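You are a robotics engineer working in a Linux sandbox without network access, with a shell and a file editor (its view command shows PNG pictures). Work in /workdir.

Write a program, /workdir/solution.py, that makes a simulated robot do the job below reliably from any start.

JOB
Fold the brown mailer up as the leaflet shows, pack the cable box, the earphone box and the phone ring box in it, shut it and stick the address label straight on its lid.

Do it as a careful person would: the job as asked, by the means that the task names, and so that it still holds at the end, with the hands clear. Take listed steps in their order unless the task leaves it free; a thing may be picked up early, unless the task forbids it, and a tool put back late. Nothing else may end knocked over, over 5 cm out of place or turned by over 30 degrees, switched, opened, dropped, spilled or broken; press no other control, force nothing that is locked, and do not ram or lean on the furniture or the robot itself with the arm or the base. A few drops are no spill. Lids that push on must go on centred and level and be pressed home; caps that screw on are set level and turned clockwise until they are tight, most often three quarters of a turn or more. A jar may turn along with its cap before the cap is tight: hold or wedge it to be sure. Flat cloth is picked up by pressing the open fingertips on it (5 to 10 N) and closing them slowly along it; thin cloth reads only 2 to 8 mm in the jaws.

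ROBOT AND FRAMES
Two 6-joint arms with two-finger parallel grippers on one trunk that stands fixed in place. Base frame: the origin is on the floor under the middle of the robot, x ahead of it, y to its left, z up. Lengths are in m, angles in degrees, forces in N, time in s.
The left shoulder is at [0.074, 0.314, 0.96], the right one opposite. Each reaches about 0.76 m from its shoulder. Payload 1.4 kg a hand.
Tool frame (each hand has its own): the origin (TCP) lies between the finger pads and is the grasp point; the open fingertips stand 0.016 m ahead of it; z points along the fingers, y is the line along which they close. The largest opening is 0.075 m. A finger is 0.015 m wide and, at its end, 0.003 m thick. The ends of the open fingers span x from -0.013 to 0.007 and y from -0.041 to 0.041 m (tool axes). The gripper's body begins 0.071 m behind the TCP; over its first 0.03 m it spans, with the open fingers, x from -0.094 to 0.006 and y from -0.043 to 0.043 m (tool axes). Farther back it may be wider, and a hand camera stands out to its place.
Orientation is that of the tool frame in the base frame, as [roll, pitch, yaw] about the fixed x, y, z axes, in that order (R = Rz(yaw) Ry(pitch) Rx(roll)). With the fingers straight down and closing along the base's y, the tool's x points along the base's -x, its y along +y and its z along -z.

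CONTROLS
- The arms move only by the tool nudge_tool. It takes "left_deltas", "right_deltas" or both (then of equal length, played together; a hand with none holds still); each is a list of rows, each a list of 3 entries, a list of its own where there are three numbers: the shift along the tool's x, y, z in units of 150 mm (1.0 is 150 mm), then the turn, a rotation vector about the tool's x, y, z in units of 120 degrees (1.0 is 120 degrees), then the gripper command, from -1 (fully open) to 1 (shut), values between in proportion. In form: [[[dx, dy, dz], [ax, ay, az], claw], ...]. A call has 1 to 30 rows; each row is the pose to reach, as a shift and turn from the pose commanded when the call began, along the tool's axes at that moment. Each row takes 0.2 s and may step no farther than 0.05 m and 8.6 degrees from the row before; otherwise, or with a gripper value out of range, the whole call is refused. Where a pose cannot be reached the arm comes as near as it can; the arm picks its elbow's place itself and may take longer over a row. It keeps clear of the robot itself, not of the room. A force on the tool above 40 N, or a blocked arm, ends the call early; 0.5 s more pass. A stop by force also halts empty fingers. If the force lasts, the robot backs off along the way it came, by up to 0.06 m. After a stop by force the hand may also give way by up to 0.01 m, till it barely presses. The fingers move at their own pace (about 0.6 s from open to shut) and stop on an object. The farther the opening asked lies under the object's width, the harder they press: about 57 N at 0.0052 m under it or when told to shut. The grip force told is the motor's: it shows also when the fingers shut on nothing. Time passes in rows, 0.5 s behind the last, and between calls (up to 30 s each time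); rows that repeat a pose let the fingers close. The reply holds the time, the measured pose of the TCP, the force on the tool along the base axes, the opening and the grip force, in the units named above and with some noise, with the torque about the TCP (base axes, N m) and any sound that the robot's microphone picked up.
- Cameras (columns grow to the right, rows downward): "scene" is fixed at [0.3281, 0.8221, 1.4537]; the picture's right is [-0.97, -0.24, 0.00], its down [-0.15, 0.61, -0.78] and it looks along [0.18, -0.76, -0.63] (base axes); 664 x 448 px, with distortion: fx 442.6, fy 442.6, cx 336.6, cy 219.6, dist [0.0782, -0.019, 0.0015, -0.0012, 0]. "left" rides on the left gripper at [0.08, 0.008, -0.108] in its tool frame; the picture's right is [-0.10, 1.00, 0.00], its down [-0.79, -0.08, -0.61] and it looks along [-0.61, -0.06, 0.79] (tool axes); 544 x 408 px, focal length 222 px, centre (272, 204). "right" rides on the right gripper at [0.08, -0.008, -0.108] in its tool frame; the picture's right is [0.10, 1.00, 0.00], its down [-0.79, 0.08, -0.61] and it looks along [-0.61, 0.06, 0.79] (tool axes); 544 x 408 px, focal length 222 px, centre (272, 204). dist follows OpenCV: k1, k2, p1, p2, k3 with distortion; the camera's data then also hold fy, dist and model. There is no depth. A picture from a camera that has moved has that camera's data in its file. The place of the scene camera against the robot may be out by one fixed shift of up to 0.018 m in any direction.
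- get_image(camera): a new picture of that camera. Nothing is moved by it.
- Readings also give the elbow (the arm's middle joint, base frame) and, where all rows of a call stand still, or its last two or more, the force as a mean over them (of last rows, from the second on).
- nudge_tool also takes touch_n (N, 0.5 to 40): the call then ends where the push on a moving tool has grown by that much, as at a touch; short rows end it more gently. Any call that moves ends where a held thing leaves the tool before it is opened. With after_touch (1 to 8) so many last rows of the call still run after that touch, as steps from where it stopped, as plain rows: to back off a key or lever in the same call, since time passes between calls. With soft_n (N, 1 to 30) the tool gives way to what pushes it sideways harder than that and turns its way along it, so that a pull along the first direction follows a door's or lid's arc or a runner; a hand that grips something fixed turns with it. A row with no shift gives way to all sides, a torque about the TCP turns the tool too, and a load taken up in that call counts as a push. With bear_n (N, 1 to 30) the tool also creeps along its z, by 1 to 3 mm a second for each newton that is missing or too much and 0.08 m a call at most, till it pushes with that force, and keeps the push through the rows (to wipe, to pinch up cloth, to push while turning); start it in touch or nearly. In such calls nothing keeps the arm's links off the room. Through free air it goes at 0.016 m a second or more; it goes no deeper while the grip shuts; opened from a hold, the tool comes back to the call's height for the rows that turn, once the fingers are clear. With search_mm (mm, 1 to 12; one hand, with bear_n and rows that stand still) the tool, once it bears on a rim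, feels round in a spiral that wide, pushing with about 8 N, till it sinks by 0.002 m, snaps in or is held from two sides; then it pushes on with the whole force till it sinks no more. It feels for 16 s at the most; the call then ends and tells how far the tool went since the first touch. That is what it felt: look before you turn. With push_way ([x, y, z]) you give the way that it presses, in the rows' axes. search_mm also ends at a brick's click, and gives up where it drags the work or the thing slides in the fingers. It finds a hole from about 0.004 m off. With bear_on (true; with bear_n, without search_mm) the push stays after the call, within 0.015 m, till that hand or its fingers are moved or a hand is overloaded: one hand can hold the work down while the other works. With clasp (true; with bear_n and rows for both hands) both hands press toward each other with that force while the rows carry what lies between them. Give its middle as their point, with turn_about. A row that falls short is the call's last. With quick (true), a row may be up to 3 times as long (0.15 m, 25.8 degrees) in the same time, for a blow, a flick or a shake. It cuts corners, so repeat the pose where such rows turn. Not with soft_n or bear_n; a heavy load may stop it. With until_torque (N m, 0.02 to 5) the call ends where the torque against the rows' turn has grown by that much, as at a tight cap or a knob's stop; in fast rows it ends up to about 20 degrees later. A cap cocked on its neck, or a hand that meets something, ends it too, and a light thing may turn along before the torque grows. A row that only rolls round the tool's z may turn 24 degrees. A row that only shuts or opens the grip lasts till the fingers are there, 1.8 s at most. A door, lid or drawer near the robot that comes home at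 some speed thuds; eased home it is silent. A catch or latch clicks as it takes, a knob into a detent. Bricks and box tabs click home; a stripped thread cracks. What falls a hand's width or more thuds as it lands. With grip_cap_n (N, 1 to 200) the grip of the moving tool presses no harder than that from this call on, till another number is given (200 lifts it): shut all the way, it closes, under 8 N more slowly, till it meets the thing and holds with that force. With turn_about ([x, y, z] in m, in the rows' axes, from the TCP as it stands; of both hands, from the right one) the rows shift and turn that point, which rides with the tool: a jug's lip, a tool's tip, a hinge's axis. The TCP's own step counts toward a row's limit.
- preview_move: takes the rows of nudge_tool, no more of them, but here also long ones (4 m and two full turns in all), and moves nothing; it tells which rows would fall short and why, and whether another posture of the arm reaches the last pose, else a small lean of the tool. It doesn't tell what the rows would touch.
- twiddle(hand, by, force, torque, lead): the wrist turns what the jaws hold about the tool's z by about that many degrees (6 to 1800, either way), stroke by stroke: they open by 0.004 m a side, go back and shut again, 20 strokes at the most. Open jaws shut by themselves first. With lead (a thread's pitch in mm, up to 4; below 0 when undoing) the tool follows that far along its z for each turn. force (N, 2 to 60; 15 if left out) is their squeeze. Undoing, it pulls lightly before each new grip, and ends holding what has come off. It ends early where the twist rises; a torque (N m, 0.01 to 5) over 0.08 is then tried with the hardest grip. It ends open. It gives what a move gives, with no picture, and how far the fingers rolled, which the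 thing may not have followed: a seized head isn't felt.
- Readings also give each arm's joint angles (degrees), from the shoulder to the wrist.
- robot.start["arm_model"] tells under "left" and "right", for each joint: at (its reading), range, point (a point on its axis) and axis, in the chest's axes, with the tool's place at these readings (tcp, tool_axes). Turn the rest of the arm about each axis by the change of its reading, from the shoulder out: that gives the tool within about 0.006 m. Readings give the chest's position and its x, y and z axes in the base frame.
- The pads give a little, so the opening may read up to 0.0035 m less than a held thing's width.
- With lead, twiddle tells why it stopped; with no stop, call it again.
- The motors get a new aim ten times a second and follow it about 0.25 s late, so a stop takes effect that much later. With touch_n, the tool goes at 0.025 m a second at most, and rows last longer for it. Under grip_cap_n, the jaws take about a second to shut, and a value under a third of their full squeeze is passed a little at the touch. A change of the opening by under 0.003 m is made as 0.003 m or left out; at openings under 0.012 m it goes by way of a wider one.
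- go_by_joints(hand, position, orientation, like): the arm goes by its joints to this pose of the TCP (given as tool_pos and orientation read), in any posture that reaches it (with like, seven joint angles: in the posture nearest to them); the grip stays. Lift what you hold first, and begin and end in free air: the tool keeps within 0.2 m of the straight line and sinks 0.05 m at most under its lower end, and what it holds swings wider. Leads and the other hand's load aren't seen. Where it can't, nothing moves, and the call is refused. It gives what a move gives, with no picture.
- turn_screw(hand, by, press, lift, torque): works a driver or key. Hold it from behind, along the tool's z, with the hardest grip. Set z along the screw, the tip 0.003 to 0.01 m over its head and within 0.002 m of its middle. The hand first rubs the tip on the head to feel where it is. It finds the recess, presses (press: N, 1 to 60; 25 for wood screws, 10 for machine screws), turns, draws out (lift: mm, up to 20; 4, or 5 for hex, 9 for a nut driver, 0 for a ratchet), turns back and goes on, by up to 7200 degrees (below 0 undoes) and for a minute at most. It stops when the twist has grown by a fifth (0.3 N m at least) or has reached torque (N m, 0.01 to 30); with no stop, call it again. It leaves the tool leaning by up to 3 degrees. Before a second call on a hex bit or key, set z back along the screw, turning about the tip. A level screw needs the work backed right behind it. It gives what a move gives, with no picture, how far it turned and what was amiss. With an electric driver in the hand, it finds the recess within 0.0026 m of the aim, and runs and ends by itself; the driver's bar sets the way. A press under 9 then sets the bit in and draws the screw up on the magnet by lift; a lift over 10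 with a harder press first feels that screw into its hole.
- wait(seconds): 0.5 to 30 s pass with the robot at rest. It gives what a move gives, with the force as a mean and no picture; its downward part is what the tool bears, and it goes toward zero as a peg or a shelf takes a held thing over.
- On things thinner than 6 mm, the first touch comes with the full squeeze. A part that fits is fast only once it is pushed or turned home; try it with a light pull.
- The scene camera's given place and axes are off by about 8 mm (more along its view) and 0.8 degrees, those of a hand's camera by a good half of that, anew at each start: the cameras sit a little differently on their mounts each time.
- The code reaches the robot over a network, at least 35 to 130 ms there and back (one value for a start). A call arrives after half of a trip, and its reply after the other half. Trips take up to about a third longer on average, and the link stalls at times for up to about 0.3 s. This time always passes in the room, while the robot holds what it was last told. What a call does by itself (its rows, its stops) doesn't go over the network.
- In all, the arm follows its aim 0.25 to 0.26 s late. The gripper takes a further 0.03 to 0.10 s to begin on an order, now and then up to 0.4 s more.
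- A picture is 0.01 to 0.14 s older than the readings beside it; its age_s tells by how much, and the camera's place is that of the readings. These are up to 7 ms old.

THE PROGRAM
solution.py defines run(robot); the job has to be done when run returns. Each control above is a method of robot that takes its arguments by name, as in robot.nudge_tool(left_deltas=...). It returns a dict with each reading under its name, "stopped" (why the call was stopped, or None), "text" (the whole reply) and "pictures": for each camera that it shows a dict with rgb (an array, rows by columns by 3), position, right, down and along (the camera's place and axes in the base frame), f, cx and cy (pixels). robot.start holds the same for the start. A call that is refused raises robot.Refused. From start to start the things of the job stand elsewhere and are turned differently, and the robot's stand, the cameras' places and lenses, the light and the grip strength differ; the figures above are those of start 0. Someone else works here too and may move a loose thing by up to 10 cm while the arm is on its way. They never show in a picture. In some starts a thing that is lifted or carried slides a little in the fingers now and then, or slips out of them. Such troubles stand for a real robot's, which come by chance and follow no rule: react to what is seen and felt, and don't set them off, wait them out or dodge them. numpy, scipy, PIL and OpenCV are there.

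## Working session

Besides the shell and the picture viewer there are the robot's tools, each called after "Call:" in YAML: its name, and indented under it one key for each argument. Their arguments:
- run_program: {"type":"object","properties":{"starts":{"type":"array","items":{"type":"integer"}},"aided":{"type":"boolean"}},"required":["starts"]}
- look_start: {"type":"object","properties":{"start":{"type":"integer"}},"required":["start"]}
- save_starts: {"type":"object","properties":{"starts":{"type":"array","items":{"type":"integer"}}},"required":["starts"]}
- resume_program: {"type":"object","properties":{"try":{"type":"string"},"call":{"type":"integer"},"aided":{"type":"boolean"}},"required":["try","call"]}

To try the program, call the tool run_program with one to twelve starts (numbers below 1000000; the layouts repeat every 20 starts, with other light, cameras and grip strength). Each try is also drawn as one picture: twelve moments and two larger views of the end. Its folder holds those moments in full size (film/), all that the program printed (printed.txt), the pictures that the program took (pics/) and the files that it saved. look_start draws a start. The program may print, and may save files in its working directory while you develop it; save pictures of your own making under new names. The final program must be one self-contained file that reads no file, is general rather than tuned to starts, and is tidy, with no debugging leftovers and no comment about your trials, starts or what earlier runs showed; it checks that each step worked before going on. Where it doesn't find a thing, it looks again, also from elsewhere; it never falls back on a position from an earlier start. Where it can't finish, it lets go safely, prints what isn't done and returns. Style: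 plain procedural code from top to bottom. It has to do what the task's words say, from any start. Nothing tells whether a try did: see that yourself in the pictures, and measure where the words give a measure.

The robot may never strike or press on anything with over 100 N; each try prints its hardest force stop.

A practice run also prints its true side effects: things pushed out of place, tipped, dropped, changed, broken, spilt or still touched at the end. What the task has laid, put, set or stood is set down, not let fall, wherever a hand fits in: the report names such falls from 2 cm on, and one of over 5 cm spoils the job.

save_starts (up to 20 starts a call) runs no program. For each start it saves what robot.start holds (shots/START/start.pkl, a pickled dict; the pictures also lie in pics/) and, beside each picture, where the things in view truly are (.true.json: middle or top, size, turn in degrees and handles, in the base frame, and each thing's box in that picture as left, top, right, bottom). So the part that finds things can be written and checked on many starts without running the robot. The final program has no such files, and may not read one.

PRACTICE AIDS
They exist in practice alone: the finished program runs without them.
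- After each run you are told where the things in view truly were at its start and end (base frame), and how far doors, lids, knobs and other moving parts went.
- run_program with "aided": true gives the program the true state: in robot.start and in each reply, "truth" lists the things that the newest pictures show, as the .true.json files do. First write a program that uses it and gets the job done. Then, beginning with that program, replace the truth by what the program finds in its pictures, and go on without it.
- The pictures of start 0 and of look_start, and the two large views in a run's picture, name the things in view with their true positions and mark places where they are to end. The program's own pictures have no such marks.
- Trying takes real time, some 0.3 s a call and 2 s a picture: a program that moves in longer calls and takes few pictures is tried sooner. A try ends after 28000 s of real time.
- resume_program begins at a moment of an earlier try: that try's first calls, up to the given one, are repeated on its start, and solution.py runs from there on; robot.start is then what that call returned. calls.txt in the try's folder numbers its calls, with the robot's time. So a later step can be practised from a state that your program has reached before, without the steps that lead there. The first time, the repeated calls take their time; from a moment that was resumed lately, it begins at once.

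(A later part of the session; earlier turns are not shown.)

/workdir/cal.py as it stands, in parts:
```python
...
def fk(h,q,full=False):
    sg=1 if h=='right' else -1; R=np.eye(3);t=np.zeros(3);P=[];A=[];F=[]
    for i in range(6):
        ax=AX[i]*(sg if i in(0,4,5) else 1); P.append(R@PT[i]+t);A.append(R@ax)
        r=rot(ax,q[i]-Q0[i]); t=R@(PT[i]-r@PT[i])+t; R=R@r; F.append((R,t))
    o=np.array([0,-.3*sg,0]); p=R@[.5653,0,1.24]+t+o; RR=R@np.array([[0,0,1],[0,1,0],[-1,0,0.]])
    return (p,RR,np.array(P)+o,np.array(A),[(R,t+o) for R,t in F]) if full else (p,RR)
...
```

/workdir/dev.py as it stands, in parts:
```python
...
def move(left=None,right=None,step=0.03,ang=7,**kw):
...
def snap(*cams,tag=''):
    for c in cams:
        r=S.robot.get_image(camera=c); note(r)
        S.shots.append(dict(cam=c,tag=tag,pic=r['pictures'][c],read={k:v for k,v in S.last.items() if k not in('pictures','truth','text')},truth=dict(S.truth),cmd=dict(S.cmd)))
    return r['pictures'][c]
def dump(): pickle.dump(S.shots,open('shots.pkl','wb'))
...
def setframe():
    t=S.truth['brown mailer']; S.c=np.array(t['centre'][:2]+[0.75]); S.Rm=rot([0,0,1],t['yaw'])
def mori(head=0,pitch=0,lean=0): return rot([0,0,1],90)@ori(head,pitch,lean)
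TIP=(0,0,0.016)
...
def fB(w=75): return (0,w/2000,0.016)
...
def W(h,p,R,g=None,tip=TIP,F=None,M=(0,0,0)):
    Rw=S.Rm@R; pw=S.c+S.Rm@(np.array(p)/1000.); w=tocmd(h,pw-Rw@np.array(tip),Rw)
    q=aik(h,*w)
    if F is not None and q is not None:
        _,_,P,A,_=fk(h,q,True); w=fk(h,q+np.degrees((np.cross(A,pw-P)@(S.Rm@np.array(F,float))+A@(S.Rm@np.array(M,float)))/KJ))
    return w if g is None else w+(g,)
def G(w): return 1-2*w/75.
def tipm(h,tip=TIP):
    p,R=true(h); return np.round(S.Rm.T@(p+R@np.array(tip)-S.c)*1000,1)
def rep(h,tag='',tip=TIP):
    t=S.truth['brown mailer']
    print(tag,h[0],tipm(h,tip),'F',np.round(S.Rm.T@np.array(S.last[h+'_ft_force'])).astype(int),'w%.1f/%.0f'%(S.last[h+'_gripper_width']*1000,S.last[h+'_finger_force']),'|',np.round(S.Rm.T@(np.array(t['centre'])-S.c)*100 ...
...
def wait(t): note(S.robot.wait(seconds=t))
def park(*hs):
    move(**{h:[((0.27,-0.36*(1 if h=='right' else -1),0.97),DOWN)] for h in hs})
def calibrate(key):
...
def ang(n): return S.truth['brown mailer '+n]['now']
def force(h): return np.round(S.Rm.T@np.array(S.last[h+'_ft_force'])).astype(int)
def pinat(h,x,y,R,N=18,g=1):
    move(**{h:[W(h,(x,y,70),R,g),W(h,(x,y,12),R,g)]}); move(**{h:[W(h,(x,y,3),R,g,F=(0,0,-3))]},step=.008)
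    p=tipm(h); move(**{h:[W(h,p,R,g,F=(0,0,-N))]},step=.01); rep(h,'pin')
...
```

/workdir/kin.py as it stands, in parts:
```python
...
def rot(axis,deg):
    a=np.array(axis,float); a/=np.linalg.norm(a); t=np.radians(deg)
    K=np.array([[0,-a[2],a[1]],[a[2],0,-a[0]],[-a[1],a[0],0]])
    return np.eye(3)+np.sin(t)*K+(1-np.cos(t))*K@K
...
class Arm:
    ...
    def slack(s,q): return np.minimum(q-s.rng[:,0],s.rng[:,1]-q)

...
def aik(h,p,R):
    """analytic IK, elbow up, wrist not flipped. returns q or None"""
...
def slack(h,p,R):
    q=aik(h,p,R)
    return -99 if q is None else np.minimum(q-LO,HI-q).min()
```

```bash
cd /workdir; cat > c1.py <<'E'
import pickle,re,collections
from cal import *
np.set_printoptions(precision=3,suppress=True,linewidth=200)
D=pickle.load(open('runs/017_start18/coll.pkl','rb'))
C=collections.Counter((d[0],re.sub(r'[\d.]+ (m|degrees)','#',d[3])[:110]) for d in D)
for k,v in C.most_common(12): print(v,k)
B=[]
for kind,L,(a,b,R,g),t in D:
    m=re.search(r'right hand would fall short: row 2 \(row 2: the arm would meet (the other arm|the robot.s body); short by ([\d.]+) m and ([\d.]+)',t)
    if m and 'left hand' not in t:
        d=(b-a)/np.linalg.norm(b-a); B.append((kind,m[1],L,(b-d*float(m[2]),R,g),d,float(m[3])))
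print(len(B),collections.Counter((b[0],b[1],b[5]) for b in B).most_common(8))
pickle.dump(B,open('bound.pkl','wb'))
rows=[]
for k,w,L,Rr,d,e in B:
    if k=='arm' and abs(L[1][2,2])>.999 and abs(Rr[1][2,2])>.999 and abs(L[1][0,0])>.99 and abs(Rr[1][0,0])>.99: rows.append(np.r_[(Rr[0]-L[0])*1000,L[2],Rr[2]])
rows=np.array(rows); print(rows[np.argsort(rows[:,2])].round().astype(int).tolist())
E
python3 c1.py
```

```text
701 ('arm', 'right hand would fall short: row 2 (row 2: the arm would meet the other arm; short by # and #; another posture')
282 ('body', "right hand would fall short: row 2 (row 2: the arm would meet the robot's body; short by # and #; no clear pos")
261 ('arm', 'every row is in reach')
66 ('body', 'every row is in reach')
42 ('arm', "right hand would fall short: row 1, 2 (row 1: the arm would meet the robot's body; short by # and #; another p")
33 ('arm', "left hand would fall short: row 1, 2 (row 1: the arm would meet the robot's body; short by # and #; no clear p")
29 ('arm', "right hand would fall short: row 1, 2 (row 1: the arm would meet the robot's body; short by # and #; no clear ")
15 ('arm', "right hand would fall short: row 2 (row 2: the arm would meet the robot's body; short by # and #; no clear pos")
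8 ('arm', 'right hand would fall short: row 2 (row 2: the arm would meet the other arm; short by # and #; no clear postur')
4 ('arm', "left hand would fall short: row 1, 2 (row 1: the arm would meet the robot's body; short by # and #; another po")
4 ('arm', "right hand would fall short: row 2 (row 2: the arm would meet the robot's body; short by # and #; another post")
3 ('arm', "right hand would fall short: row 1 (row 1: the arm would meet the robot's body; short by # and #; another post")
1011 [(('arm', 'the other arm', 0.0), 709), (('body', "the robot's body", 0.0), 283), (('arm', "the robot's body", 0.0), 19)]
[[21, -120, -82, -1, 1], [-86, -128, -69, -1, -1], [30, -134, -58, -1, -1], [-1, -130, -55, 1, 1], [104, -100, -49, 1, 1], [14, -138, -37, 1, 1], [-112, -86, -35, 1, 1], [61, -119, -30, 1, -1], [9, -149, -30, 1, -1], [60, -125, -26, 1, 1], [-25, -145, -23, -1, 1], [42, -127, -22, -1, -1], [-112, -91, -21, 1, -1], [61, -112, -16, 1, -1], [-75, -103, -12, 1, 1], [-98, -80, -11, 1, 1], [-31, -158, -7, 1, 1], [-40, -127, 0, 1, 1], [12, -145, 6, 1, -1], [-85, -111, 7, -1, 1], [-73, -117, 9, 1, 1], [8, -141, 17, 1, 1], [-24, -148, 21, -1, 1], [10, -138, 28, -1, 1], [-59, -124, 30, -1, -1], [48, -118, 31, 1, -1], [-14, -141, 32, 1, 1], [-55, -132, 32, 1, -1], [-50, -118, 32, 1, 1], [-18, -134, 42, 1, 1], [19, -128, 44, 1, 1], [-131, -56, 45, 1, 1], [43, -112, 50, -1, 1], [-40, -127, 51, -1, -1], [-18, -130, 54, 1, 1], [22, -123, 55, -1, -1], [3, -137, 55, 1, 1], [-57, -131, 64, -1, 1], [-66, -129, 69, -1, 1], [-109, -95, 71, -1, 1], [-91, -111, 77, 1, 1], [-14, -122, 83, 1, -1], [-118, -86, 86, 1, 1], [71, -142, 86, -1, -1], [-56, -129, 98, 1, 1], [-84, -110, 123, 1, 1], [-93, -101, 124, 1, 1]]
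```

```bash
cd /workdir; cat > c2.py <<'E'
import pickle,re,sys
from cal import *
np.set_printoptions(precision=0,suppress=True,linewidth=200)
B=pickle.load(open('bound.pkl','rb')); D=pickle.load(open('runs/017_start18/coll.pkl','rb'))
def frames(h,p,R):
    q=aik(h,p,R); p,R,P,A,F=fk(h,q,True); m=np.diag([1,1 if h=='right' else -1,1])
    return [(R@m,p),(F[4][0]@m,P[4]),(F[3][0]@m,P[3]),(F[2][0]@m,P[2])]
def pack(h,L):
    F=[frames(h,l[0],l[1]) for l in L]; return np.array([[f[0] for f in x] for x in F]),np.array([[f[1] for f in x] for x in F])*1000
arm=[b for b in B if b[1]=='the other arm']; body=[b for b in B if b[1]!='the other arm']
free=[d for d in D if d[0]=='arm' and d[3].startswith('every')]
FL=pack('left',[b[2] for b in arm]+[d[1] for d in free]); FR=pack('right',[b[3] for b in arm]+[(d[2][1],d[2][2]) for d in free]); FB=pack('right',[b[3] for b in body])
na=len(arm)
init=[(0,0,0,0,15),(0,-10,0,-35,30),(0,-44,0,-90,60),(0,-44,30,-85,35),(0,-44,-30,-85,35),(0,-44,0,-135,55),(0,30,0,-105,25),(0,80,-8,-110,35),(0,-70,0,-80,35),(0,0,0,-85,35),
 (1,35,0,0,45),(1,70,0,0,45),(2,0,0,0,45),(2,74,0,0,45),(2,74,0,45,45),(3,245,0,60,45),(3,190,0,60,45),(3,130,0,50,45)]
lk=np.array([i[0] for i in init]); x0=np.array([i[1:] for i in init],float)
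def cen(F,x): return np.einsum('nkij,kj->nki',F[0][:,lk],x[:,:3])+F[1][:,lk]
def res(v,T,jac=False):
    x=v[:-5].reshape(-1,4); bx=v[-5:]; K=len(x)
    a,b=cen(FL,x),cen(FR,x); d=a[:,:,None]-b[:,None]; n=np.linalg.norm(d,axis=3); s=n-x[:,3][:,None]-x[:,3]
    w=np.exp(-(s-s.min((1,2),keepdims=True))/T); w/=w.sum((1,2),keepdims=True); r=(w*s).sum((1,2))
    act=np.ones(len(r)); act[na:]=r[na:]<0
    c=cen(FB,x); e=np.stack([np.maximum(c[...,0]-bx[0],0),0*c[...,0],c[...,2]-np.clip(c[...,2],bx[1],bx[2])],-1); nb=np.linalg.norm(e,axis=2)+1e-9; sb=nb-x[:,3]-bx[3]
    wb=np.exp(-(sb-sb.min(1,keepdims=True))/T); wb/=wb.sum(1,keepdims=True); rb=(wb*sb).sum(1)
    out=np.r_[r*act,rb,(v-v0)*.03]
    if not jac: return out
    u=d/n[...,None]*w[...,None]; Jm=np.zeros((len(r),K,4))
    Jm[...,:3]=np.einsum('nki,nkij->nkj',u.sum(2),FL[0][:,lk])-np.einsum('nki,nkij->nkj',u.sum(1),FR[0][:,lk]); Jm[...,3]=-w.sum(1)-w.sum(2)
    ub=e/nb[...,None]*wb[...,None]; Jb=np.zeros((len(rb),K,4)); Jb[...,:3]=np.einsum('nki,nkij->nkj',ub,FB[0][:,lk]); Jb[...,3]=-wb
    Jx=np.c_[-ub[...,0].sum(1),-np.minimum(ub[...,2],0).sum(1),-np.maximum(ub[...,2],0).sum(1),-np.ones(len(rb)),0*rb]
    return np.vstack([np.c_[Jm.reshape(len(r),-1)*act[:,None],np.zeros((len(r),5))],np.c_[Jb.reshape(len(rb),-1),Jx],np.eye(len(v))*.03])
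v0=np.r_[x0.ravel(),130,850,890,5,0]; best=None; rng=np.random.default_rng(0)
for k in range(6):
    v=v0+rng.normal(0,6,len(v0))*(k>0)
    for T in(5,2,.7):
        o=least_squares(res,v,lambda v,T:res(v,T,True),args=(T,),loss='soft_l1',f_scale=3,max_nfev=60); v=o.x
    r=res(v,.01); print(k,o.cost,np.percentile(abs(r[:na]),[50,90,99]),np.percentile(abs(r[len(FL[0]):len(FL[0])+len(body)]),[50,90,99]))
    if best is None or o.cost<best[0]: best=(o.cost,v)
v=best[1]; print(np.c_[lk,v[:-5].reshape(-1,4)],v[-5:]); np.save('sph.npy',np.c_[lk,v[:-5].reshape(-1,4)])
E
time python3 c2.py
```

```text
0 5090.745226817257 [ 3.  8. 15.] [ 0.  1. 14.]
1 5435.926051651915 [ 3.  8. 18.] [0. 1. 8.]
2 6136.115622542248 [ 3.  9. 17.] [ 0.  1. 23.]
3 4781.444424401649 [ 2.  8. 19.] [0. 1. 7.]
4 5240.855134516416 [ 3.  8. 14.] [ 0.  1. 12.]
5 3969.5636930098317 [ 2.  7. 14.] [ 0.  0. 14.]
[[   0.   31.   21.   31.   12.]
 [   0.  -31.    7.  -19.    5.]
 [   0.  -13.   60.  -48.   12.]
 [   0.  -84.   59.  -58.   11.]
 [   0.  -89.  -56.  -54.    7.]
 [   0.  -42.   19. -172.   17.]
 [   0.   27.   13. -108.   -0.]
 [   0.   87.   -1. -116.   12.]
 [   0.  -99.    8.  -74.    7.]
 [   0.   10.  -23.  -76.    8.]
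 [   1.   21.   20.   -6.   13.]
 [   1.   51.   25.   28.    6.]
 [   2.    8.    5.    6.   44.]
 [   2.   56.   -1.   67.   33.]
 [   2.   84.    5.   72.   27.]
 [   3.  231.   -0.   58.   47.]
 [   3.  174.   -1.   57.   39.]
 [   3.   25.   30.   46.   56.]] [257. 765. 908. -12.   0.]
real	0m22.809s
user	0m42.817s
sys	0m1.651s
```

```bash
cd /workdir; cat > c3.py <<'E'
import pickle,re
from cal import *
np.set_printoptions(precision=2,suppress=True,linewidth=200)
D=pickle.load(open('runs/017_start18/coll.pkl','rb'))
n=0
for kind,L,(a,b,R,g),t in D:
    if kind!='body': continue
    m=re.search(r'short by ([\d.]+) m',t); x=b[0]+(float(m[1]) if m else 0)
    n+=1
    if n<45: print('%4.0f %s y%4.0f z%4.0f'%(x*1000,'hit ' if m else 'free',b[1]*1000,b[2]*1000),'-x in tool',-R[0],'up',R[2], round(float(m[1])/(a[0]-b[0])*32,2) if m else '')
E
python3 c3.py
```

```text
 270 hit  y-310 z 821 -x in tool [-0.22  0.85 -0.48] up [ 0.03 -0.49 -0.87] 20.92
 250 free y   6 z 878 -x in tool [ 0.43 -0.51 -0.75] up [-0.49  0.56 -0.66] 
 180 free y-167 z 894 -x in tool [ 0.65 -0.53 -0.55] up [-0.74 -0.27 -0.61] 
 264 hit  y-189 z 762 -x in tool [ 0.99 -0.01 -0.1 ] up [-0.1  -0.07 -0.99] 20.18
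 179 hit  y-228 z 941 -x in tool [-0.54  0.78 -0.32] up [ 0.12 -0.3  -0.95] 9.72
 230 hit  y -31 z 840 -x in tool [ 0.31  0.9  -0.3 ] up [ 0.1  -0.34 -0.93] 16.0
 184 hit  y -78 z 817 -x in tool [0.96 0.28 0.09] up [-0.14  0.71 -0.69] 10.34
 183 hit  y-244 z 900 -x in tool [ 0.49  0.81 -0.33] up [-0.54 -0.01 -0.84] 10.22
 204 hit  y -97 z 874 -x in tool [ 0.06  0.9  -0.43] up [-0.51 -0.34 -0.79] 12.8
 270 free y-135 z 883 -x in tool [ 0.79 -0.03 -0.61] up [-0.38  0.76 -0.53] 
 312 hit  y -31 z 818 -x in tool [ 0.88  0.02 -0.47] up [-0.29  0.81 -0.51] 21.03
 170 free y-277 z 939 -x in tool [ 0.89  0.39 -0.23] up [-0.45  0.65 -0.62] 
 204 hit  y-284 z 823 -x in tool [0.63 0.77 0.12] up [ 0.09  0.08 -0.99] 12.8
 110 free y-152 z 919 -x in tool [ 0.75  0.14 -0.64] up [-0.6   0.55 -0.58] 
 210 free y  15 z 899 -x in tool [ 0.53 -0.45 -0.72] up [-0.23  0.74 -0.63] 
 265 hit  y-309 z 910 -x in tool [ 0.9  -0.16 -0.41] up [-0.41  0.07 -0.91] 19.84
 100 free y  35 z 933 -x in tool [ 0.93 -0.37  0.01] up [ 0.03  0.06 -1.  ] 
 215 hit  y -13 z 860 -x in tool [ 0.29  0.89 -0.37] up [ 0.11 -0.41 -0.9 ] 14.15
 274 hit  y-295 z 785 -x in tool [ 0.88 -0.38 -0.29] up [-0.3   0.02 -0.95] 16.71
 179 hit  y  21 z 804 -x in tool [0.98 0.1  0.17] up [ 0.16  0.09 -0.98] 9.72
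 170 hit  y  77 z 874 -x in tool [ 0.78 -0.03 -0.62] up [-0.58  0.3  -0.76] 8.62
 340 free y-280 z 814 -x in tool [ 0.57  0.23 -0.79] up [-0.8  -0.08 -0.59] 
 173 hit  y -68 z 801 -x in tool [1.   0.02 0.04] up [ 0.01  0.72 -0.69] 7.07
 208 hit  y-108 z 817 -x in tool [ 0.91 -0.34 -0.25] up [-0.12  0.36 -0.92] 13.29
 242 hit  y -93 z 839 -x in tool [-0.26  0.88 -0.4 ] up [-0.32 -0.47 -0.82] 17.48
 179 hit  y-127 z 882 -x in tool [0.97 0.2  0.12] up [-0.06  0.71 -0.7 ] 9.72
 192 hit  y-277 z 848 -x in tool [0.78 0.44 0.44] up [ 0.07  0.64 -0.77] 11.32
 199 hit  y-237 z 900 -x in tool [ 0.45 -0.64 -0.62] up [-0.41  0.47 -0.78] 6.24
 208 hit  y  -0 z 864 -x in tool [ 0.24  0.91 -0.34] up [-0.43 -0.21 -0.88] 13.29
 204 hit  y  58 z 877 -x in tool [ 0.6  -0.05 -0.8 ] up [-0.62  0.61 -0.5 ] 12.03
 188 hit  y-270 z 821 -x in tool [ 0.94 -0.33 -0.  ] up [-0.05 -0.14 -0.99] 10.83
 154 hit  y-238 z 948 -x in tool [ 0.19  0.92 -0.35] up [-0.16 -0.33 -0.93] 6.65
 166 hit  y-311 z 931 -x in tool [ 0.79  0.49 -0.37] up [-0.57  0.33 -0.75] 2.44
 130 free y-132 z 915 -x in tool [ 0.68 -0.6  -0.41] up [-0.05  0.52 -0.85] 
 230 hit  y-198 z 847 -x in tool [-0.26  0.95 -0.15] up [-0.75 -0.3  -0.59] 12.19
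 226 hit  y -67 z 801 -x in tool [0.78 0.61 0.11] up [-0.32  0.55 -0.78] 15.51
 310 hit  y-279 z 765 -x in tool [ 0.84 -0.28 -0.46] up [-0.54 -0.5  -0.68] 25.85
 202 hit  y-268 z 770 -x in tool [0.38 0.82 0.43] up [-0.27  0.54 -0.8 ] 12.55
 264 hit  y-164 z 776 -x in tool [-0.4   0.91 -0.08] up [ 0.16 -0.02 -0.99] 20.18
 244 hit  y-203 z 861 -x in tool [ 0.86  0.27 -0.43] up [-0.5   0.65 -0.57] 17.15
 144 hit  y-201 z 876 -x in tool [-0.43  0.86  0.27] up [-0.42  0.07 -0.9 ] 5.42
 208 hit  y-232 z 823 -x in tool [-0.18  0.93  0.33] up [-0.02  0.33 -0.94] 13.29
 180 hit  y  -2 z 846 -x in tool [ 0.94  0.06 -0.33] up [-0.33  0.34 -0.88] 9.85
 225 hit  y-296 z 807 -x in tool [ 0.57  0.82 -0.05] up [-0.64  0.41 -0.64] 13.22
```

```bash
cd /workdir; python3 - <<'E'
s=open('c2.py').read()
s=s.replace("sb=nb-x[:,3]-bx[3]","sb=nb-x[:,3]-bx[3]").replace("out=np.r_[r*act,rb,(v-v0)*.03]","out=np.r_[(r-4)*act,rb-4,(v-v0)*PW]").replace("np.eye(len(v))*.03","np.diag(PW)")
s=s.replace("v0=np.r_[x0.ravel(),130,850,890,5,0];","v0=np.r_[x0.ravel(),135,850,890,12,0]; PW=np.r_[np.full(x0.size,.1),1,1,1,1,1];")
s=s.replace("init=[(0,0,0,0,15),(0,-10,0,-35,30),(0,-44,0,-90,60),(0,-44,30,-85,35),(0,-44,-30,-85,35),(0,-44,0,-135,55),(0,30,0,-105,25),(0,80,-8,-110,35),(0,-70,0,-80,35),(0,0,0,-85,35),","init=[(0,0,0,5,18),(0,-10,0,-35,30),(0,-44,0,-100,55),(0,-80,35,-80,28),(0,-80,-35,-80,28),(0,-5,35,-80,28),(0,-5,-35,-80,28),(0,-44,45,-85,28),(0,-44,-45,-85,28),(0,-44,0,-140,50),(0,30,0,-115,25),(0,80,-20,-110,28),(0,80,5,-110,28),(0,90,-8,-130,28),(0,-80,0,-80,28),")
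s=s.replace("act[na:]=r[na:]<0","act[na:]=r[na:]<4")
open('c2.py','w').write(s)
E
time python3 c2.py
```

```text
0 4697.811016899977 [ 2.  8. 12.] [ 0.  1. 11.]
1 4525.958500392963 [ 2.  7. 11.] [0. 1. 8.]
2 4916.986150707999 [ 3.  7. 13.] [0. 0. 6.]
3 4640.853482023222 [ 2.  7. 12.] [ 0.  1. 11.]
4 3794.8149928837347 [ 2.  6. 11.] [ 0.  1. 12.]
5 3590.0705800138694 [ 2.  6. 10.] [0. 1. 6.]
[[   0.    3.   36.   21.    7.]
 [   0.   76.  -55.   -4.    6.]
 [   0.  -43.   36. -110.    2.]
 [   0. -100.    5.  -77.    5.]
 [   0.  -91.  -56.  -52.    5.]
 [   0.  -13.   68.  -61.    6.]
 [   0.   -6.  -74.  -63.    4.]
 [   0.  -52.   54.  -25.    2.]
 [   0.  -45.  -23.  -79.    1.]
 [   0.  -67.  -17. -144.   16.]
 [   0.   12.    8. -105.    6.]
 [   0.   98.  -18.  -97.    6.]
 [   0.   87.    1. -131.    7.]
 [   0.   57.   -4. -117.    6.]
 [   0.  -88.   60.  -59.    7.]
 [   1.   -7.   -6.   31.   34.]
 [   1.   19.    8.   -5.   18.]
 [   2.   23.   10.   -3.   34.]
 [   2.   56.   13.   81.   17.]
 [   2.   81.   -2.   70.   29.]
 [   3.  248.    9.   69.   38.]
 [   3.  175.   -8.   55.   45.]
 [   3.   17.   35.   57.   53.]] [197. 809. 910. -11.   0.]
real	0m36.447s
user	1m7.798s
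sys	0m2.642s
```

```bash
cd /workdir; cat > c4.py <<'E'
import pickle,re,sys
src=open('c2.py').read(); exec(src[:src.index('init=[')])
init=[(0,-20,15,-20,20,-30,20),(0,-100,15,-65,65,-105,-55),(0,-85,0,-40,40,-150,-100),(0,-60,15,-35,35,-60,-25),(0,50,105,-40,25,-140,-85),(0,0,60,-25,20,-135,-105),
 (1,-40,70,-45,45,-45,45),(2,-40,110,-45,45,-40,85),(3,0,280,-45,45,15,100)]
lk=np.array([i[0] for i in init]); x0=np.array([i[1:] for i in init],float)
def pre(RA,RB):
    ax=[RA[...,i]+0*RB[...,0] for i in range(3)]+[RB[...,i]+0*RA[...,0] for i in range(3)]+[np.cross(RA[...,i],RB[...,j]) for i in range(3) for j in range(3)]
    ax=np.stack(ax,-2); n=np.linalg.norm(ax,axis=-1,keepdims=True); ax=np.where(n>1e-3,ax/(n+1e-9),ax[...,:1,:]); return ax,ax@RA,ax@RB
AX_,A_,B_=pre(FL[0][:,:,None],FR[0][:,None]); T_=(AX_@(FL[1][:,:,None]-FR[1][:,None])[...,None])[...,0]
axb,Ab,Bb=pre(FB[0],np.eye(3)[None,None]); Tb=(axb@FB[1][...,None])[...,0]
I,Jx=np.meshgrid(lk,lk,indexing='ij'); A_=A_[:,I,Jx];B_=B_[:,I,Jx];T_=T_[:,I,Jx]; Ab=Ab[:,lk];Bb=Bb[:,lk];Tb=Tb[:,lk]
def res(v,jac=False):
    x=v[:-3].reshape(-1,3,2); c=x.mean(2); e=(x[...,1]-x[...,0])/2; K=len(x); bc=np.array([0,0,(v[-2]+v[-1])/2]); be=np.array([v[-3],1000,(v[-1]-v[-2])/2])
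    t=T_+np.einsum('nabkj,aj->nabk',A_,c)-np.einsum('nabkj,bj->nabk',B_,c); s=abs(t)-np.einsum('nabkj,aj->nabk',abs(A_),e)-np.einsum('nabkj,bj->nabk',abs(B_),e)
    k=s.argmax(3); m=s.max(3).reshape(len(s),-1); i=m.argmin(1); n=np.arange(len(s)); r=m[n,i]-3; a,b=i//K,i%K; k=k[n,a,b]
    act=np.ones(len(r)); act[na:]=r[na:]<0
    tb=Tb+np.einsum('nakj,aj->nak',Ab,c)-Bb@bc; sb=abs(tb)-np.einsum('nakj,aj->nak',abs(Ab),e)-abs(Bb)@be
    mb=sb.max(2); ab=mb.argmin(1); nb=np.arange(len(sb)); rb=mb[nb,ab]-3; kb=sb.argmax(2)[nb,ab]
    if not jac: return np.r_[r*act,rb,(v-v0)*.06]
    def d(u,sg): return np.stack([sg[:,None]*u/2+abs(u)/2,sg[:,None]*u/2-abs(u)/2],-1)
    Jm=np.zeros((len(r),K,3,2)); sg=np.sign(t[n,a,b,k]); Jm[n,a]+=d(A_[n,a,b,k],sg); Jm[n,b]+=d(B_[n,a,b,k],-sg)
    Jb=np.zeros((len(rb),K,3,2)); sg=np.sign(tb[nb,ab,kb]); Jb[nb,ab]=d(Ab[nb,ab,kb],sg); u=Bb[nb,ab,kb]; z=d(u,-sg)
    return np.vstack([np.c_[Jm.reshape(len(r),-1)*act[:,None],np.zeros((len(r),3))],np.c_[Jb.reshape(len(rb),-1),-abs(u[:,0]),z[:,2,0],z[:,2,1]],np.eye(len(v))*.06])
v0=np.r_[x0.ravel(),150,835,905]; best=None; rng=np.random.default_rng(0)
for k in range(8):
    v=v0+rng.normal(0,8,len(v0))*(k>0)
    o=least_squares(res,v,lambda v:res(v,True),loss='soft_l1',f_scale=3,max_nfev=40); v=o.x
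    r=res(v); print(k,o.cost,np.percentile(abs(r[:na]),[50,90,99]),np.percentile(abs(r[len(FL[0]):len(FL[0])+len(body)]),[50,90,99]))
    if best is None or o.cost<best[0]: best=(o.cost,v)
v=best[1]; print(np.c_[lk,v[:-3].reshape(-1,6)],v[-3:])
E
time python3 c4.py
```

```text
0 14213.32985717955 [ 3. 12. 28.] [ 3. 23. 47.]
1 14007.910270478442 [ 4. 10. 22.] [ 7. 22. 37.]
2 13825.39379421292 [ 3.  9. 20.] [ 6. 28. 62.]
3 12334.517478543292 [ 3. 10. 22.] [ 6. 18. 37.]
4 18577.57505698979 [ 6. 15. 31.] [ 7. 18. 33.]
5 12433.864343798374 [ 4. 12. 25.] [ 3. 15. 39.]
6 17841.35408725889 [ 5. 15. 28.] [ 4. 22. 51.]
7 12912.625789320682 [ 3. 10. 21.] [ 4. 25. 50.]
[[   0.    6.   19.   18.   25.    9.   33.]
 [   0.  -92.  -51.  -72.   72.  -48.  -66.]
 [   0.  -98.   -1.    9.   32.  -95. -111.]
 [   0.  -12.  -18.  -28.   29.  -63.  -57.]
 [   0.  130.  138.   41.   35.  -70.  -75.]
 [   0.   47.   55.   -5.    1. -142. -126.]
 [   1. -102.   65.  -52.  -75.  -34.   24.]
 [   2.   41.   99.  -52.   26.   -8.   93.]
 [   3.    0.  275.  -50.   42.   47.   80.]] [197. 868. 885.]
real	0m28.046s
user	0m51.457s
sys	0m0.845s
```

```bash
cd /workdir; sed -e 's/out=np.r_\[(r-4)\*act,rb-4,/out=np.r_[(r-4)*act,0*rb,/' -e 's/np.c_\[Jb.reshape(len(rb),-1),Jx\]/0*np.c_[Jb.reshape(len(rb),-1),Jx]/' c2.py > c5.py; cat >> c5.py <<'E'
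x=v[:-5].reshape(-1,4); c=cen(FB,x)
import cv2
im=np.full((700,1400,3),255,np.uint8)
for lo,hi,off in((-340,-230,0),(-230,-100,450),(-100,150,900)):
  for n,b in enumerate(body):
    if lo<b[3][0][1]*1000<hi:
        for k in range(len(x)): cv2.circle(im,(off+int((c[n,k,0]-80)*2),int((1080-c[n,k,2])*2)),max(1,int((x[k,3]+4)*2)),(150,150,150),1) if c[n,k,0]<260 else 0
  for X in range(100,300,20): cv2.putText(im,str(X),(off+(X-80)*2-10,695),0,.35,(0,0,255))
for Z in range(760,1080,20): cv2.putText(im,str(Z),(0,(1080-Z)*2),0,.35,(0,0,255))
cv2.imwrite('v/a.png',im)
E
python3 c5.py
```

```text
0 3827.8830040238627 [ 2.  7. 11.] [0. 0. 0.]
1 3871.4767357475193 [ 2.  7. 12.] [0. 0. 0.]
2 3049.2326072298297 [ 2.  6. 12.] [0. 0. 0.]
3 3762.2133381859903 [ 2.  7. 12.] [0. 0. 0.]
4 2961.1831241198706 [ 2.  5. 15.] [0. 0. 0.]
5 3668.316525414337 [ 2.  6. 15.] [0. 0. 0.]
[[   0.    1.   28.   22.    8.]
 [   0.  -23.   61.  -30.   -1.]
 [   0.  -44.   -2.  -96.    0.]
 [   0.  -89.   59.  -56.    6.]
 [   0. -143.  -43.  -67.  -16.]
 [   0.    4.   62.  -64.    2.]
 [   0.  -25.  -37.  -68.    2.]
 [   0.  -52.   66.  -64.    4.]
 [   0.  -85.  -55.  -51.    8.]
 [   0.  -44.    3. -161.   29.]
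 [   0.   30.    1. -113.    7.]
 [   0.   92.   -3. -135.    5.]
 [   0.   81.    4. -115.    4.]
 [   0.   96.  -14.  -81.    1.]
 [   0.  -98.    7.  -72.    5.]
 [   1.   18.    5.   -9.   23.]
 [   1.   49.   25.   33.    2.]
 [   2.   53.    0.   69.   28.]
 [   2.   83.   -3.   67.   30.]
 [   2.   79.   20.   84.   10.]
 [   3.  251.    2.   58.   45.]
 [   3.  217.   -5.   60.   45.]
 [   3.  120.   -8.   59.   43.]] [135. 850. 890.  12.   0.]
```

View /workdir/v/a.png

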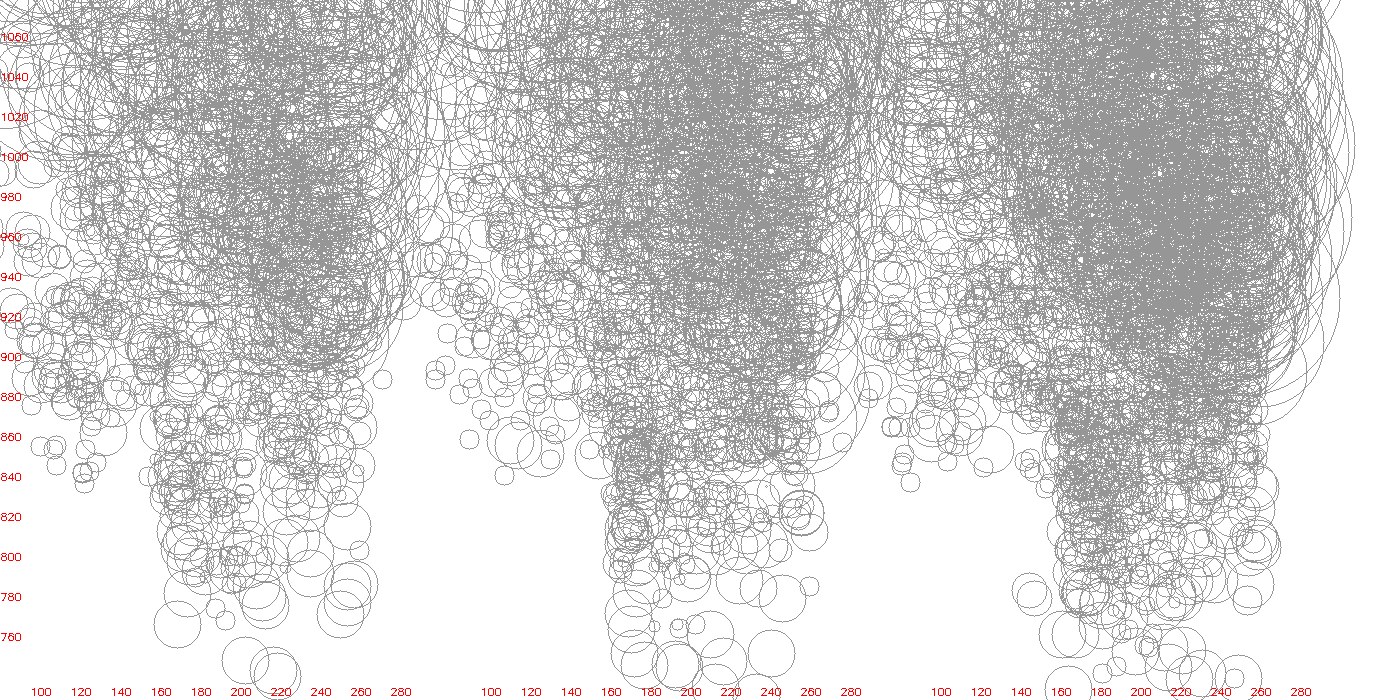

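```bash
cd /workdir; python3 - <<'E'
s=open('c4.py').read()
a=s.index('init=[(0,-20');b=s.index('lk=np.array')
s=s[:a]+'''init=[(0,-15,8,-42,42,-10,17),(0,-50,8,-54,54,-40,-10),(0,-92,8,-64,64,-72,-45),(0,-98,10,-45,45,-103,-70),(0,-76,-12,-32,32,-190,-100),(0,62,100,-32,16,-140,-85),(0,0,70,-20,10,-125,-100),
 (1,-30,50,-30,30,-30,30),(2,-35,105,-32,32,-30,95),(3,0,285,-42,42,20,100)]
'''+s[b:]
s=s.replace("150,835,905]","152,740,835]").replace("*.06","*.35").replace("rng.normal(0,8","rng.normal(0,2").replace("range(8)","range(3)").replace("rng=np.random.default_rng(0)","rng=np.random.default_rng(0); r=res(v0); print(np.percentile(r[:na],[1,10,50,90,99]),np.percentile(r[len(FL[0]):len(FL[0])+len(body)],[1,10,50,90,99]))")
s+='''r=res(v); print(np.percentile(r[:na],[1,10,50,90,99]),np.percentile(r[len(FL[0]):len(FL[0])+len(body)],[1,10,50,90,99]))
rb=r[len(FL[0]):len(FL[0])+len(body)]; print([(round(b[3][0][1],2),round(b[3][0][2],2),round(x)) for b,x in zip(body,rb) if abs(x)>18])
'''
open('c4.py','w').write(s)
E
python3 c4.py | sed 's/np.float64//g'
```

```text
[-62. -42. -18.  -6.   2.] [-8. -2. 11. 48. 86.]
0 14442.152365666978 [ 3. 10. 27.] [ 4. 28. 49.]
1 12120.5465300804 [ 3.  8. 19.] [ 3. 27. 47.]
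2 15350.173185499032 [ 3. 12. 28.] [ 4. 26. 51.]
[[   0.    4.    4.  -63.   48.   13.   17.]
 [   0.    9.   15.  -63.   66.  -48.  -57.]
 [   0.  -52.   10.  -76.   68.  -63. -113.]
 [   0.  -92.  -85.  -63.   69.  -55.  -58.]
 [   0.  -77.  -70.   24.   15. -181.  -92.]
 [   0.   75.  103.  -19.    6. -129. -147.]
 [   0.   -0.   89.   -2.    2. -120. -124.]
 [   1.  -30.   21.  -23.   24.  -21.   94.]
 [   2.   26.  101.  -14.   26.  -20.   72.]
 [   3.    0.  273.  -29.   42.   36.   84.]] [156. 740. 883.]
[-11.  -5.   0.   6.  19.] [-38.  -9.   0.  17.  47.]
[((-0.16), (0.87), -22), ((-0.29), (0.91), 36), ((-0.23), (0.94), 25), ((-0.31), (0.91), 81), ((-0.24), (0.95), 30), ((-0.31), (0.93), 31), ((-0.2), (0.88), -29), ((-0.11), (0.95), 40), ((-0.22), (0.82), 28), ((0.02), (0.88), -27), ((-0.25), (0.85), 30), ((-0.1), (0.86), -42), ((-0.27), (0.88), 36), ((-0.27), (0.9), 47), ((-0.29), (0.85), 33), ((-0.31), (0.82), 20), ((-0.01), (0.76), -19), ((-0.03), (0.86), -44), ((-0.24), (0.84), 41), ((-0.06), (0.88), -24), ((-0.32), (0.87), 39), ((-0.29), (0.88), -20), ((0.06), (0.86), -43), ((-0.25), (0.82), 41), ((0.04), (0.94), 20), ((-0.28), (0.92), 61), ((-0.17), (0.94), 42), ((-0.09), (0.87), -27), ((-0.29), (0.89), 25), ((-0.15), (0.94), 21), ((-0.31), (0.83), 38), ((-0.26), (0.94), 24), ((-0.17), (0.88), -21), ((0.03), (0.91), -33), ((-0.31), (0.89), 35), ((-0.27), (0.93), 27), ((-0.14), (0.87), -35), ((-0.11), (0.88), -25), ((0.07), (0.9), -24), ((-0.27), (0.83), 29), ((-0.27), (0.93), 83), ((-0.32), (0.84), 39), ((-0.18), (0.94), 30), ((0.01), (0.88), -25), ((-0.26), (0.87), 22), ((-0.28), (0.87), -31), ((-0.3), (0.9), -21), ((-0.1), (0.87), -38), ((-0.31), (0.93), 25)]
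```

```bash
cd /workdir; cat > geo.py <<'E'
import numpy as np
from cal import *
BOX=np.array([(0,-15,8,-42,42,-10,16),(0,-50,8,-52,52,-40,-10),(0,-92,8,-62,62,-72,-48),(0,-96,8,-44,44,-103,-70),(0,-74,-14,-28,28,-190,-100),(0,62,100,-28,12,-140,-88),(0,0,70,-16,6,-125,-105),
 (1,-28,45,-26,26,-26,26),(2,-25,103,-28,28,-25,88),(3,0,280,-38,40,25,95)],float)
def boxes(h,p,R,w=75):
    """centre, axes, half sizes (mm) of an arm's parts"""
    q=aik(h,p,R); p,R,P,A,F=fk(h,q,True); m=np.diag([1,1 if h=='right' else -1,1])
    Fr=[(R@m,p),(F[4][0]@m,P[4]),(F[3][0]@m,P[3]),(F[2][0]@m,P[2])]
    x=BOX[:,1:].reshape(-1,3,2).copy(); x[:2,1]-=np.array([-1,1])*(75-w)/2
    A=np.array([Fr[int(k)][0] for k in BOX[:,0]]); c=np.einsum('kij,kj->ki',A,x.mean(2))+1000*np.array([Fr[int(k)][1] for k in BOX[:,0]])
    return c,A,(x[...,1]-x[...,0])/2
def sat(a,b,full=False):
    RA,RB=a[1][:,None],b[1][None]; Z=np.zeros((len(a[0]),len(b[0]),3))
    ax=np.stack([RA[...,i]+Z for i in range(3)]+[RB[...,i]+Z for i in range(3)]+[np.cross(RA[...,i],RB[...,j]) for i in range(3) for j in range(3)],-2)
    n=np.linalg.norm(ax,axis=-1,keepdims=True); ax=np.where(n>1e-3,ax/(n+1e-9),ax[...,:1,:])
    s=abs((ax@(a[0][:,None]-b[0])[...,None])[...,0])-(abs(ax@RA)*a[2][:,None,None]).sum(-1)-(abs(ax@RB)*b[2][None,:,None]).sum(-1)
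    return s.max(2) if full else s.max(2).min()
def aabb(*L):
    x=np.array(L,float).reshape(-1,3,2); return x.mean(2),np.tile(np.eye(3),(len(x),1,1)),(x[...,1]-x[...,0])/2
BODY=aabb((-100,156,-500,500,740,850),(0,135,-365,-235,740,1000),(0,135,235,365,740,1000))
TABLE=aabb((150,1000,-900,900,700,750))
def sub(b,sl): return tuple(x[sl] for x in b)
def place(c,yaw,p,R,tip):
    Rm=rot([0,0,1],yaw); Rw=Rm@R
    return np.array([c[0],c[1],.75])+Rm@(np.array(p)/1000.)-Rw@np.array(tip),Rw
E
cat > d1.py <<'E'
from geo import *
from dev import mori,fA,fB,TIP
import itertools
c=(.38,0)
def ev(h,p,R,tip,w):
    P=place(c,-90,p,R,tip); s=slack(h,*P)
    if s<5: return None
    b=boxes(h,*P,w); return b,min(sat(sub(b,slice(0,9)),BODY),sat(sub(b,slice(2,9)),TABLE)),s
out=[]
for pit,lean in itertools.product((15,25,35),(10,20)):
    Rs=[ev('right',p,mori(90,pit,-lean),fB(30),30) for p in((15,-109,0),(15,-90,45),(15,-40,40))]
    if None in Rs: print('no',pit,lean); continue
    for head,pp,ll,px,py in itertools.product((-90,-60,-30,0,30),(0,15,30,45),(0,-20,-40),(-10,-30),(10,30)):
        L=ev('left',(px,py,3),mori(head,pp,ll),TIP,0)
        if L: g=min(sat(L[0],r[0]) for r in Rs); out.append((round(min(g,L[1],min(r[1] for r in Rs))),pit,lean,head,pp,ll,px,py,round(g),round(L[2])))
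out.sort(reverse=True)
for pit in(15,25,35): print(*[o for o in out if o[1]==pit][:5],sep='\n')
E
python3 d1.py
```

```text
(14, 15, 20, -30, 0, -20, -30, 30, 14, 34)
(13, 15, 20, -30, 0, -20, -10, 30, 13, 32)
(12, 15, 20, 0, 0, -40, -10, 30, 17, 52)
(12, 15, 20, 0, 0, -40, -10, 10, 12, 52)
(12, 15, 20, 0, 0, -40, -30, 30, 32, 51)
(16, 25, 20, 0, 0, -20, -30, 30, 16, 54)
(16, 25, 20, -30, 0, -20, -30, 30, 16, 34)
(13, 25, 20, -30, 0, -20, -10, 30, 13, 32)
(12, 25, 20, 0, 15, -20, -30, 30, 12, 68)
(12, 25, 20, 0, 0, -40, -10, 30, 33, 52)
(27, 35, 20, 0, 0, -20, -30, 30, 32, 54)
(24, 35, 10, 0, 0, -20, -30, 30, 24, 54)
(19, 35, 20, -30, 0, -20, -30, 30, 19, 34)
(18, 35, 20, -60, 30, -20, -30, 30, 18, 57)
(18, 35, 20, -60, 15, -20, -30, 30, 18, 42)
```

```bash
cd /workdir; cat > solution.py <<'E'
import sys; sys.path.insert(0,'/workdir')
from dev import *
def run(robot):
    init(robot); setframe(); calibrate('10'); park('left','right')
    pinat('left',-12,25,mori(0,0,-38),20)
    h='right'; x=20; w=30; A=fB(w); g=G(w)
    def go(y,z,F=(0,0,0),**k): move(right=[W(h,(x,y,z),O,g,A,F)],**k)
    O=mori(90,25,-15); setframe(); pre=6
    go(-117,25); go(-117,0,(0,0,-3),step=.008); z0=tipm(h,A)[2]; go(-109.5,z0,(0,pre,-2),step=.006); rep(h,'in',A)
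    for a in (10,20,30,45):
        c,s=np.cos(np.radians(a)),np.sin(np.radians(a)); p=pre*(1-a/60)
        go(-51.5-58*c,z0+58*s,(0,p*c+2*s,2*c-p*s),step=.004); rep(h,a,A)
    go(-115,35); rep(h,'off',A); go(-115,25)
    for y in (-85,-70,-58,-48,-40,-30):
        go(y,32,(0,2,0),step=.01); a=ang('front wall'); F=force(h); t=tipm(h,A)
        go(y-25,32,step=.01); print(y,t,F,a,ang('front wall'))
    wait(20); print(ang('front wall')); snap('scene','right')
    dump()
E
```

```text
(no output)
```

Call:
run_program:
  starts: [10]
  aided: true

```text
start 10: the program ran to its end; ended at 65 s after 28 calls; force stops 0; side effects: ob box is still touched; picture: runs/018_start10/film.png
truly, at the start (base frame, m): brown mailer middle [0.42, -0.037, 0.751], turned -96.0 degrees; cable box middle [0.519, 0.364, 0.762], turned 41.0 degrees; brown mailer inside top [0.424, -0.037, 0.753], turned -96.0 degrees; earphone box middle [0.568, 0.303, 0.762], turned 33.0 degrees; phone ring box middle [0.616, 0.242, 0.762], turned 44.0 degrees; address label middle [0.511, -0.415, 0.825], turned -90.0 degrees; brown mailer right front ear middle [0.33, -0.135, 0.751], turned to -0.0 degrees (shut 90.0, open 0.0); brown mailer front wall middle [0.34, -0.028, 0.751], turned to 0.0 degrees (shut 90.0, open 0.0); brown mailer right outer wall middle [0.407, -0.153, 0.751], turned to -0.0 degrees (shut 90.0, open 0.0); brown mailer right wall top middle [0.404, -0.185, 0.751], turned to -0.0 degrees (shut 90.0, open 0.0); brown mailer right inner wall middle [0.4, -0.217, 0.751], turned to -0.0 degrees (shut 90.0, open 0.0); brown mailer left front ear middle [0.353, 0.079, 0.751], turned to -0.0 degrees (shut 90.0, open 0.0); brown mailer right back ear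 middle [0.487, -0.152, 0.751], turned to 0.0 degrees (shut 90.0, open 0.0); brown mailer back wall middle [0.5, -0.045, 0.751], turned to -0.0 degrees (shut 90.0, open 0.0); brown mailer left outer wall middle [0.433, 0.08, 0.751], turned to -0.0 degrees (shut 90.0, open 0.0); brown mailer left wall top middle [0.436, 0.112, 0.751], turned to -0.0 degrees (shut 90.0, open 0.0)
truly, at the end (base frame, m): brown mailer middle [0.42, -0.037, 0.751], turned -96.0 degrees; cable box middle [0.519, 0.364, 0.762], turned 41.0 degrees; brown mailer inside top [0.424, -0.037, 0.753], turned -96.0 degrees; earphone box middle [0.568, 0.303, 0.762], turned 33.0 degrees; phone ring box middle [0.616, 0.242, 0.762], turned 44.0 degrees; address label middle [0.511, -0.415, 0.825], turned -90.0 degrees; brown mailer back wall middle [0.5, -0.045, 0.751], turned to 0.0 degrees (shut 90.0, open 0.0); brown mailer front wall middle [0.34, -0.028, 0.751], turned to -0.0 degrees (shut 90.0, open 0.0); brown mailer left outer wall middle [0.433, 0.08, 0.751], turned to 0.0 degrees (shut 90.0, open 0.0); brown mailer left back ear middle [0.51, 0.062, 0.752], turned to 0.0 degrees (shut 90.0, open 0.0); brown mailer right front ear middle [0.33, -0.135, 0.752], turned to -0.0 degrees (shut 90.0, open 0.0); brown mailer right outer wall middle [0.407, -0.153, 0.751], turned to 0.0 degrees (shut 90.0, open 0.0); brown mailer left wall top middle [0.436, 0.112, 0.752], turned to -0.0 degrees (shut 90.0, open 0.0); brown mailer left front ear middle [0.353, 0.079, 0.751], turned to 0.0 degrees (shut 90.0, open 0.0); brown mailer lid middle [0.578, -0.054, 0.751], turned to -0.0 degrees (shut 90.0, open 0.0); brown mailer right wall top middle [0.404, -0.186, 0.752], turned to -0.0 degrees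 (shut 90.0, open 0.0)
truly, parts that move: brown mailer right front ear turns from 90 (shut) to 0 (open) degrees: -0 at the start, -0 to -0 on the way, -0 at the end; brown mailer front wall turns from 90 (shut) to 0 (open) degrees: 0 at the start, 0 to 0 on the way, -0 at the end; brown mailer right outer wall turns from 90 (shut) to 0 (open) degrees: -0 at the start, -0 to -0 on the way, 0 at the end; brown mailer right wall top turns from 90 (shut) to 0 (open) degrees: -0 at the start, -0 to -0 on the way, -0 at the end; brown mailer right inner wall turns from 90 (shut) to 0 (open) degrees: -0 at the start, -0 to -0 on the way, -0 at the end; brown mailer left front ear turns from 90 (shut) to 0 (open) degrees: -0 at the start, -0 to -0 on the way, 0 at the end; brown mailer right back ear turns from 90 (shut) to 0 (open) degrees: 0 at the start, 0 to 0 on the way, 0 at the end; brown mailer back wall turns from 90 (shut) to 0 (open) degrees: -0 at the start, -0 to -0 on the way, 0 at the end
pin l [-19.9  24.5  -1.2] F [ 1  0 19] w0.0/46 | [0 0 1] -96.0 0 | 
in r [ 14.6 -77.8  15.7] F [ 0 -1  0] w29.7/0 | [0 0 1] -96.0 0 | 
10 r [  7.6 -71.7  30.1] F [ 0 -1 -1] w29.7/0 | [0 0 1] -96.0 0 | 
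20 r [ 11.3 -76.9  34.9] F [ 1 -1  0] w29.7/0 | [0 0 1] -96.0 0 | 
30 r [ 15.  -79.2  39.4] F [ 0  0 -1] w29.7/0 | [0 0 1] -96.0 0 | 
45 r [ 15.3 -76.7  49. ] F [0 0 0] w29.7/0 | [0 0 1] -96.0 0 | 
off r [  20.  -113.4   33.7] F [-1  0 -1] w29.7/0 | [0 0 1] -96.0 0 | 
-85 [ 17.8 -72.7  38.2] [0 0 0] -0.0 -0.0
-70 [ 15.4 -55.5  39.7] [0 1 0] -0.0 -0.0
-58 [ 17.7 -44.5  39.2] [ 0 -1  0] -0.0 -0.0
-48 [ 16.3 -34.5  39.7] [-1  0  1] -0.0 -0.0
-40 [ 18.8 -26.8  39.7] [ 1 -1 -1] -0.0 -0.0
-30 [ 16.8 -16.6  40.1] [ 1 -2  1] -0.0 -0.0
-0.0
```

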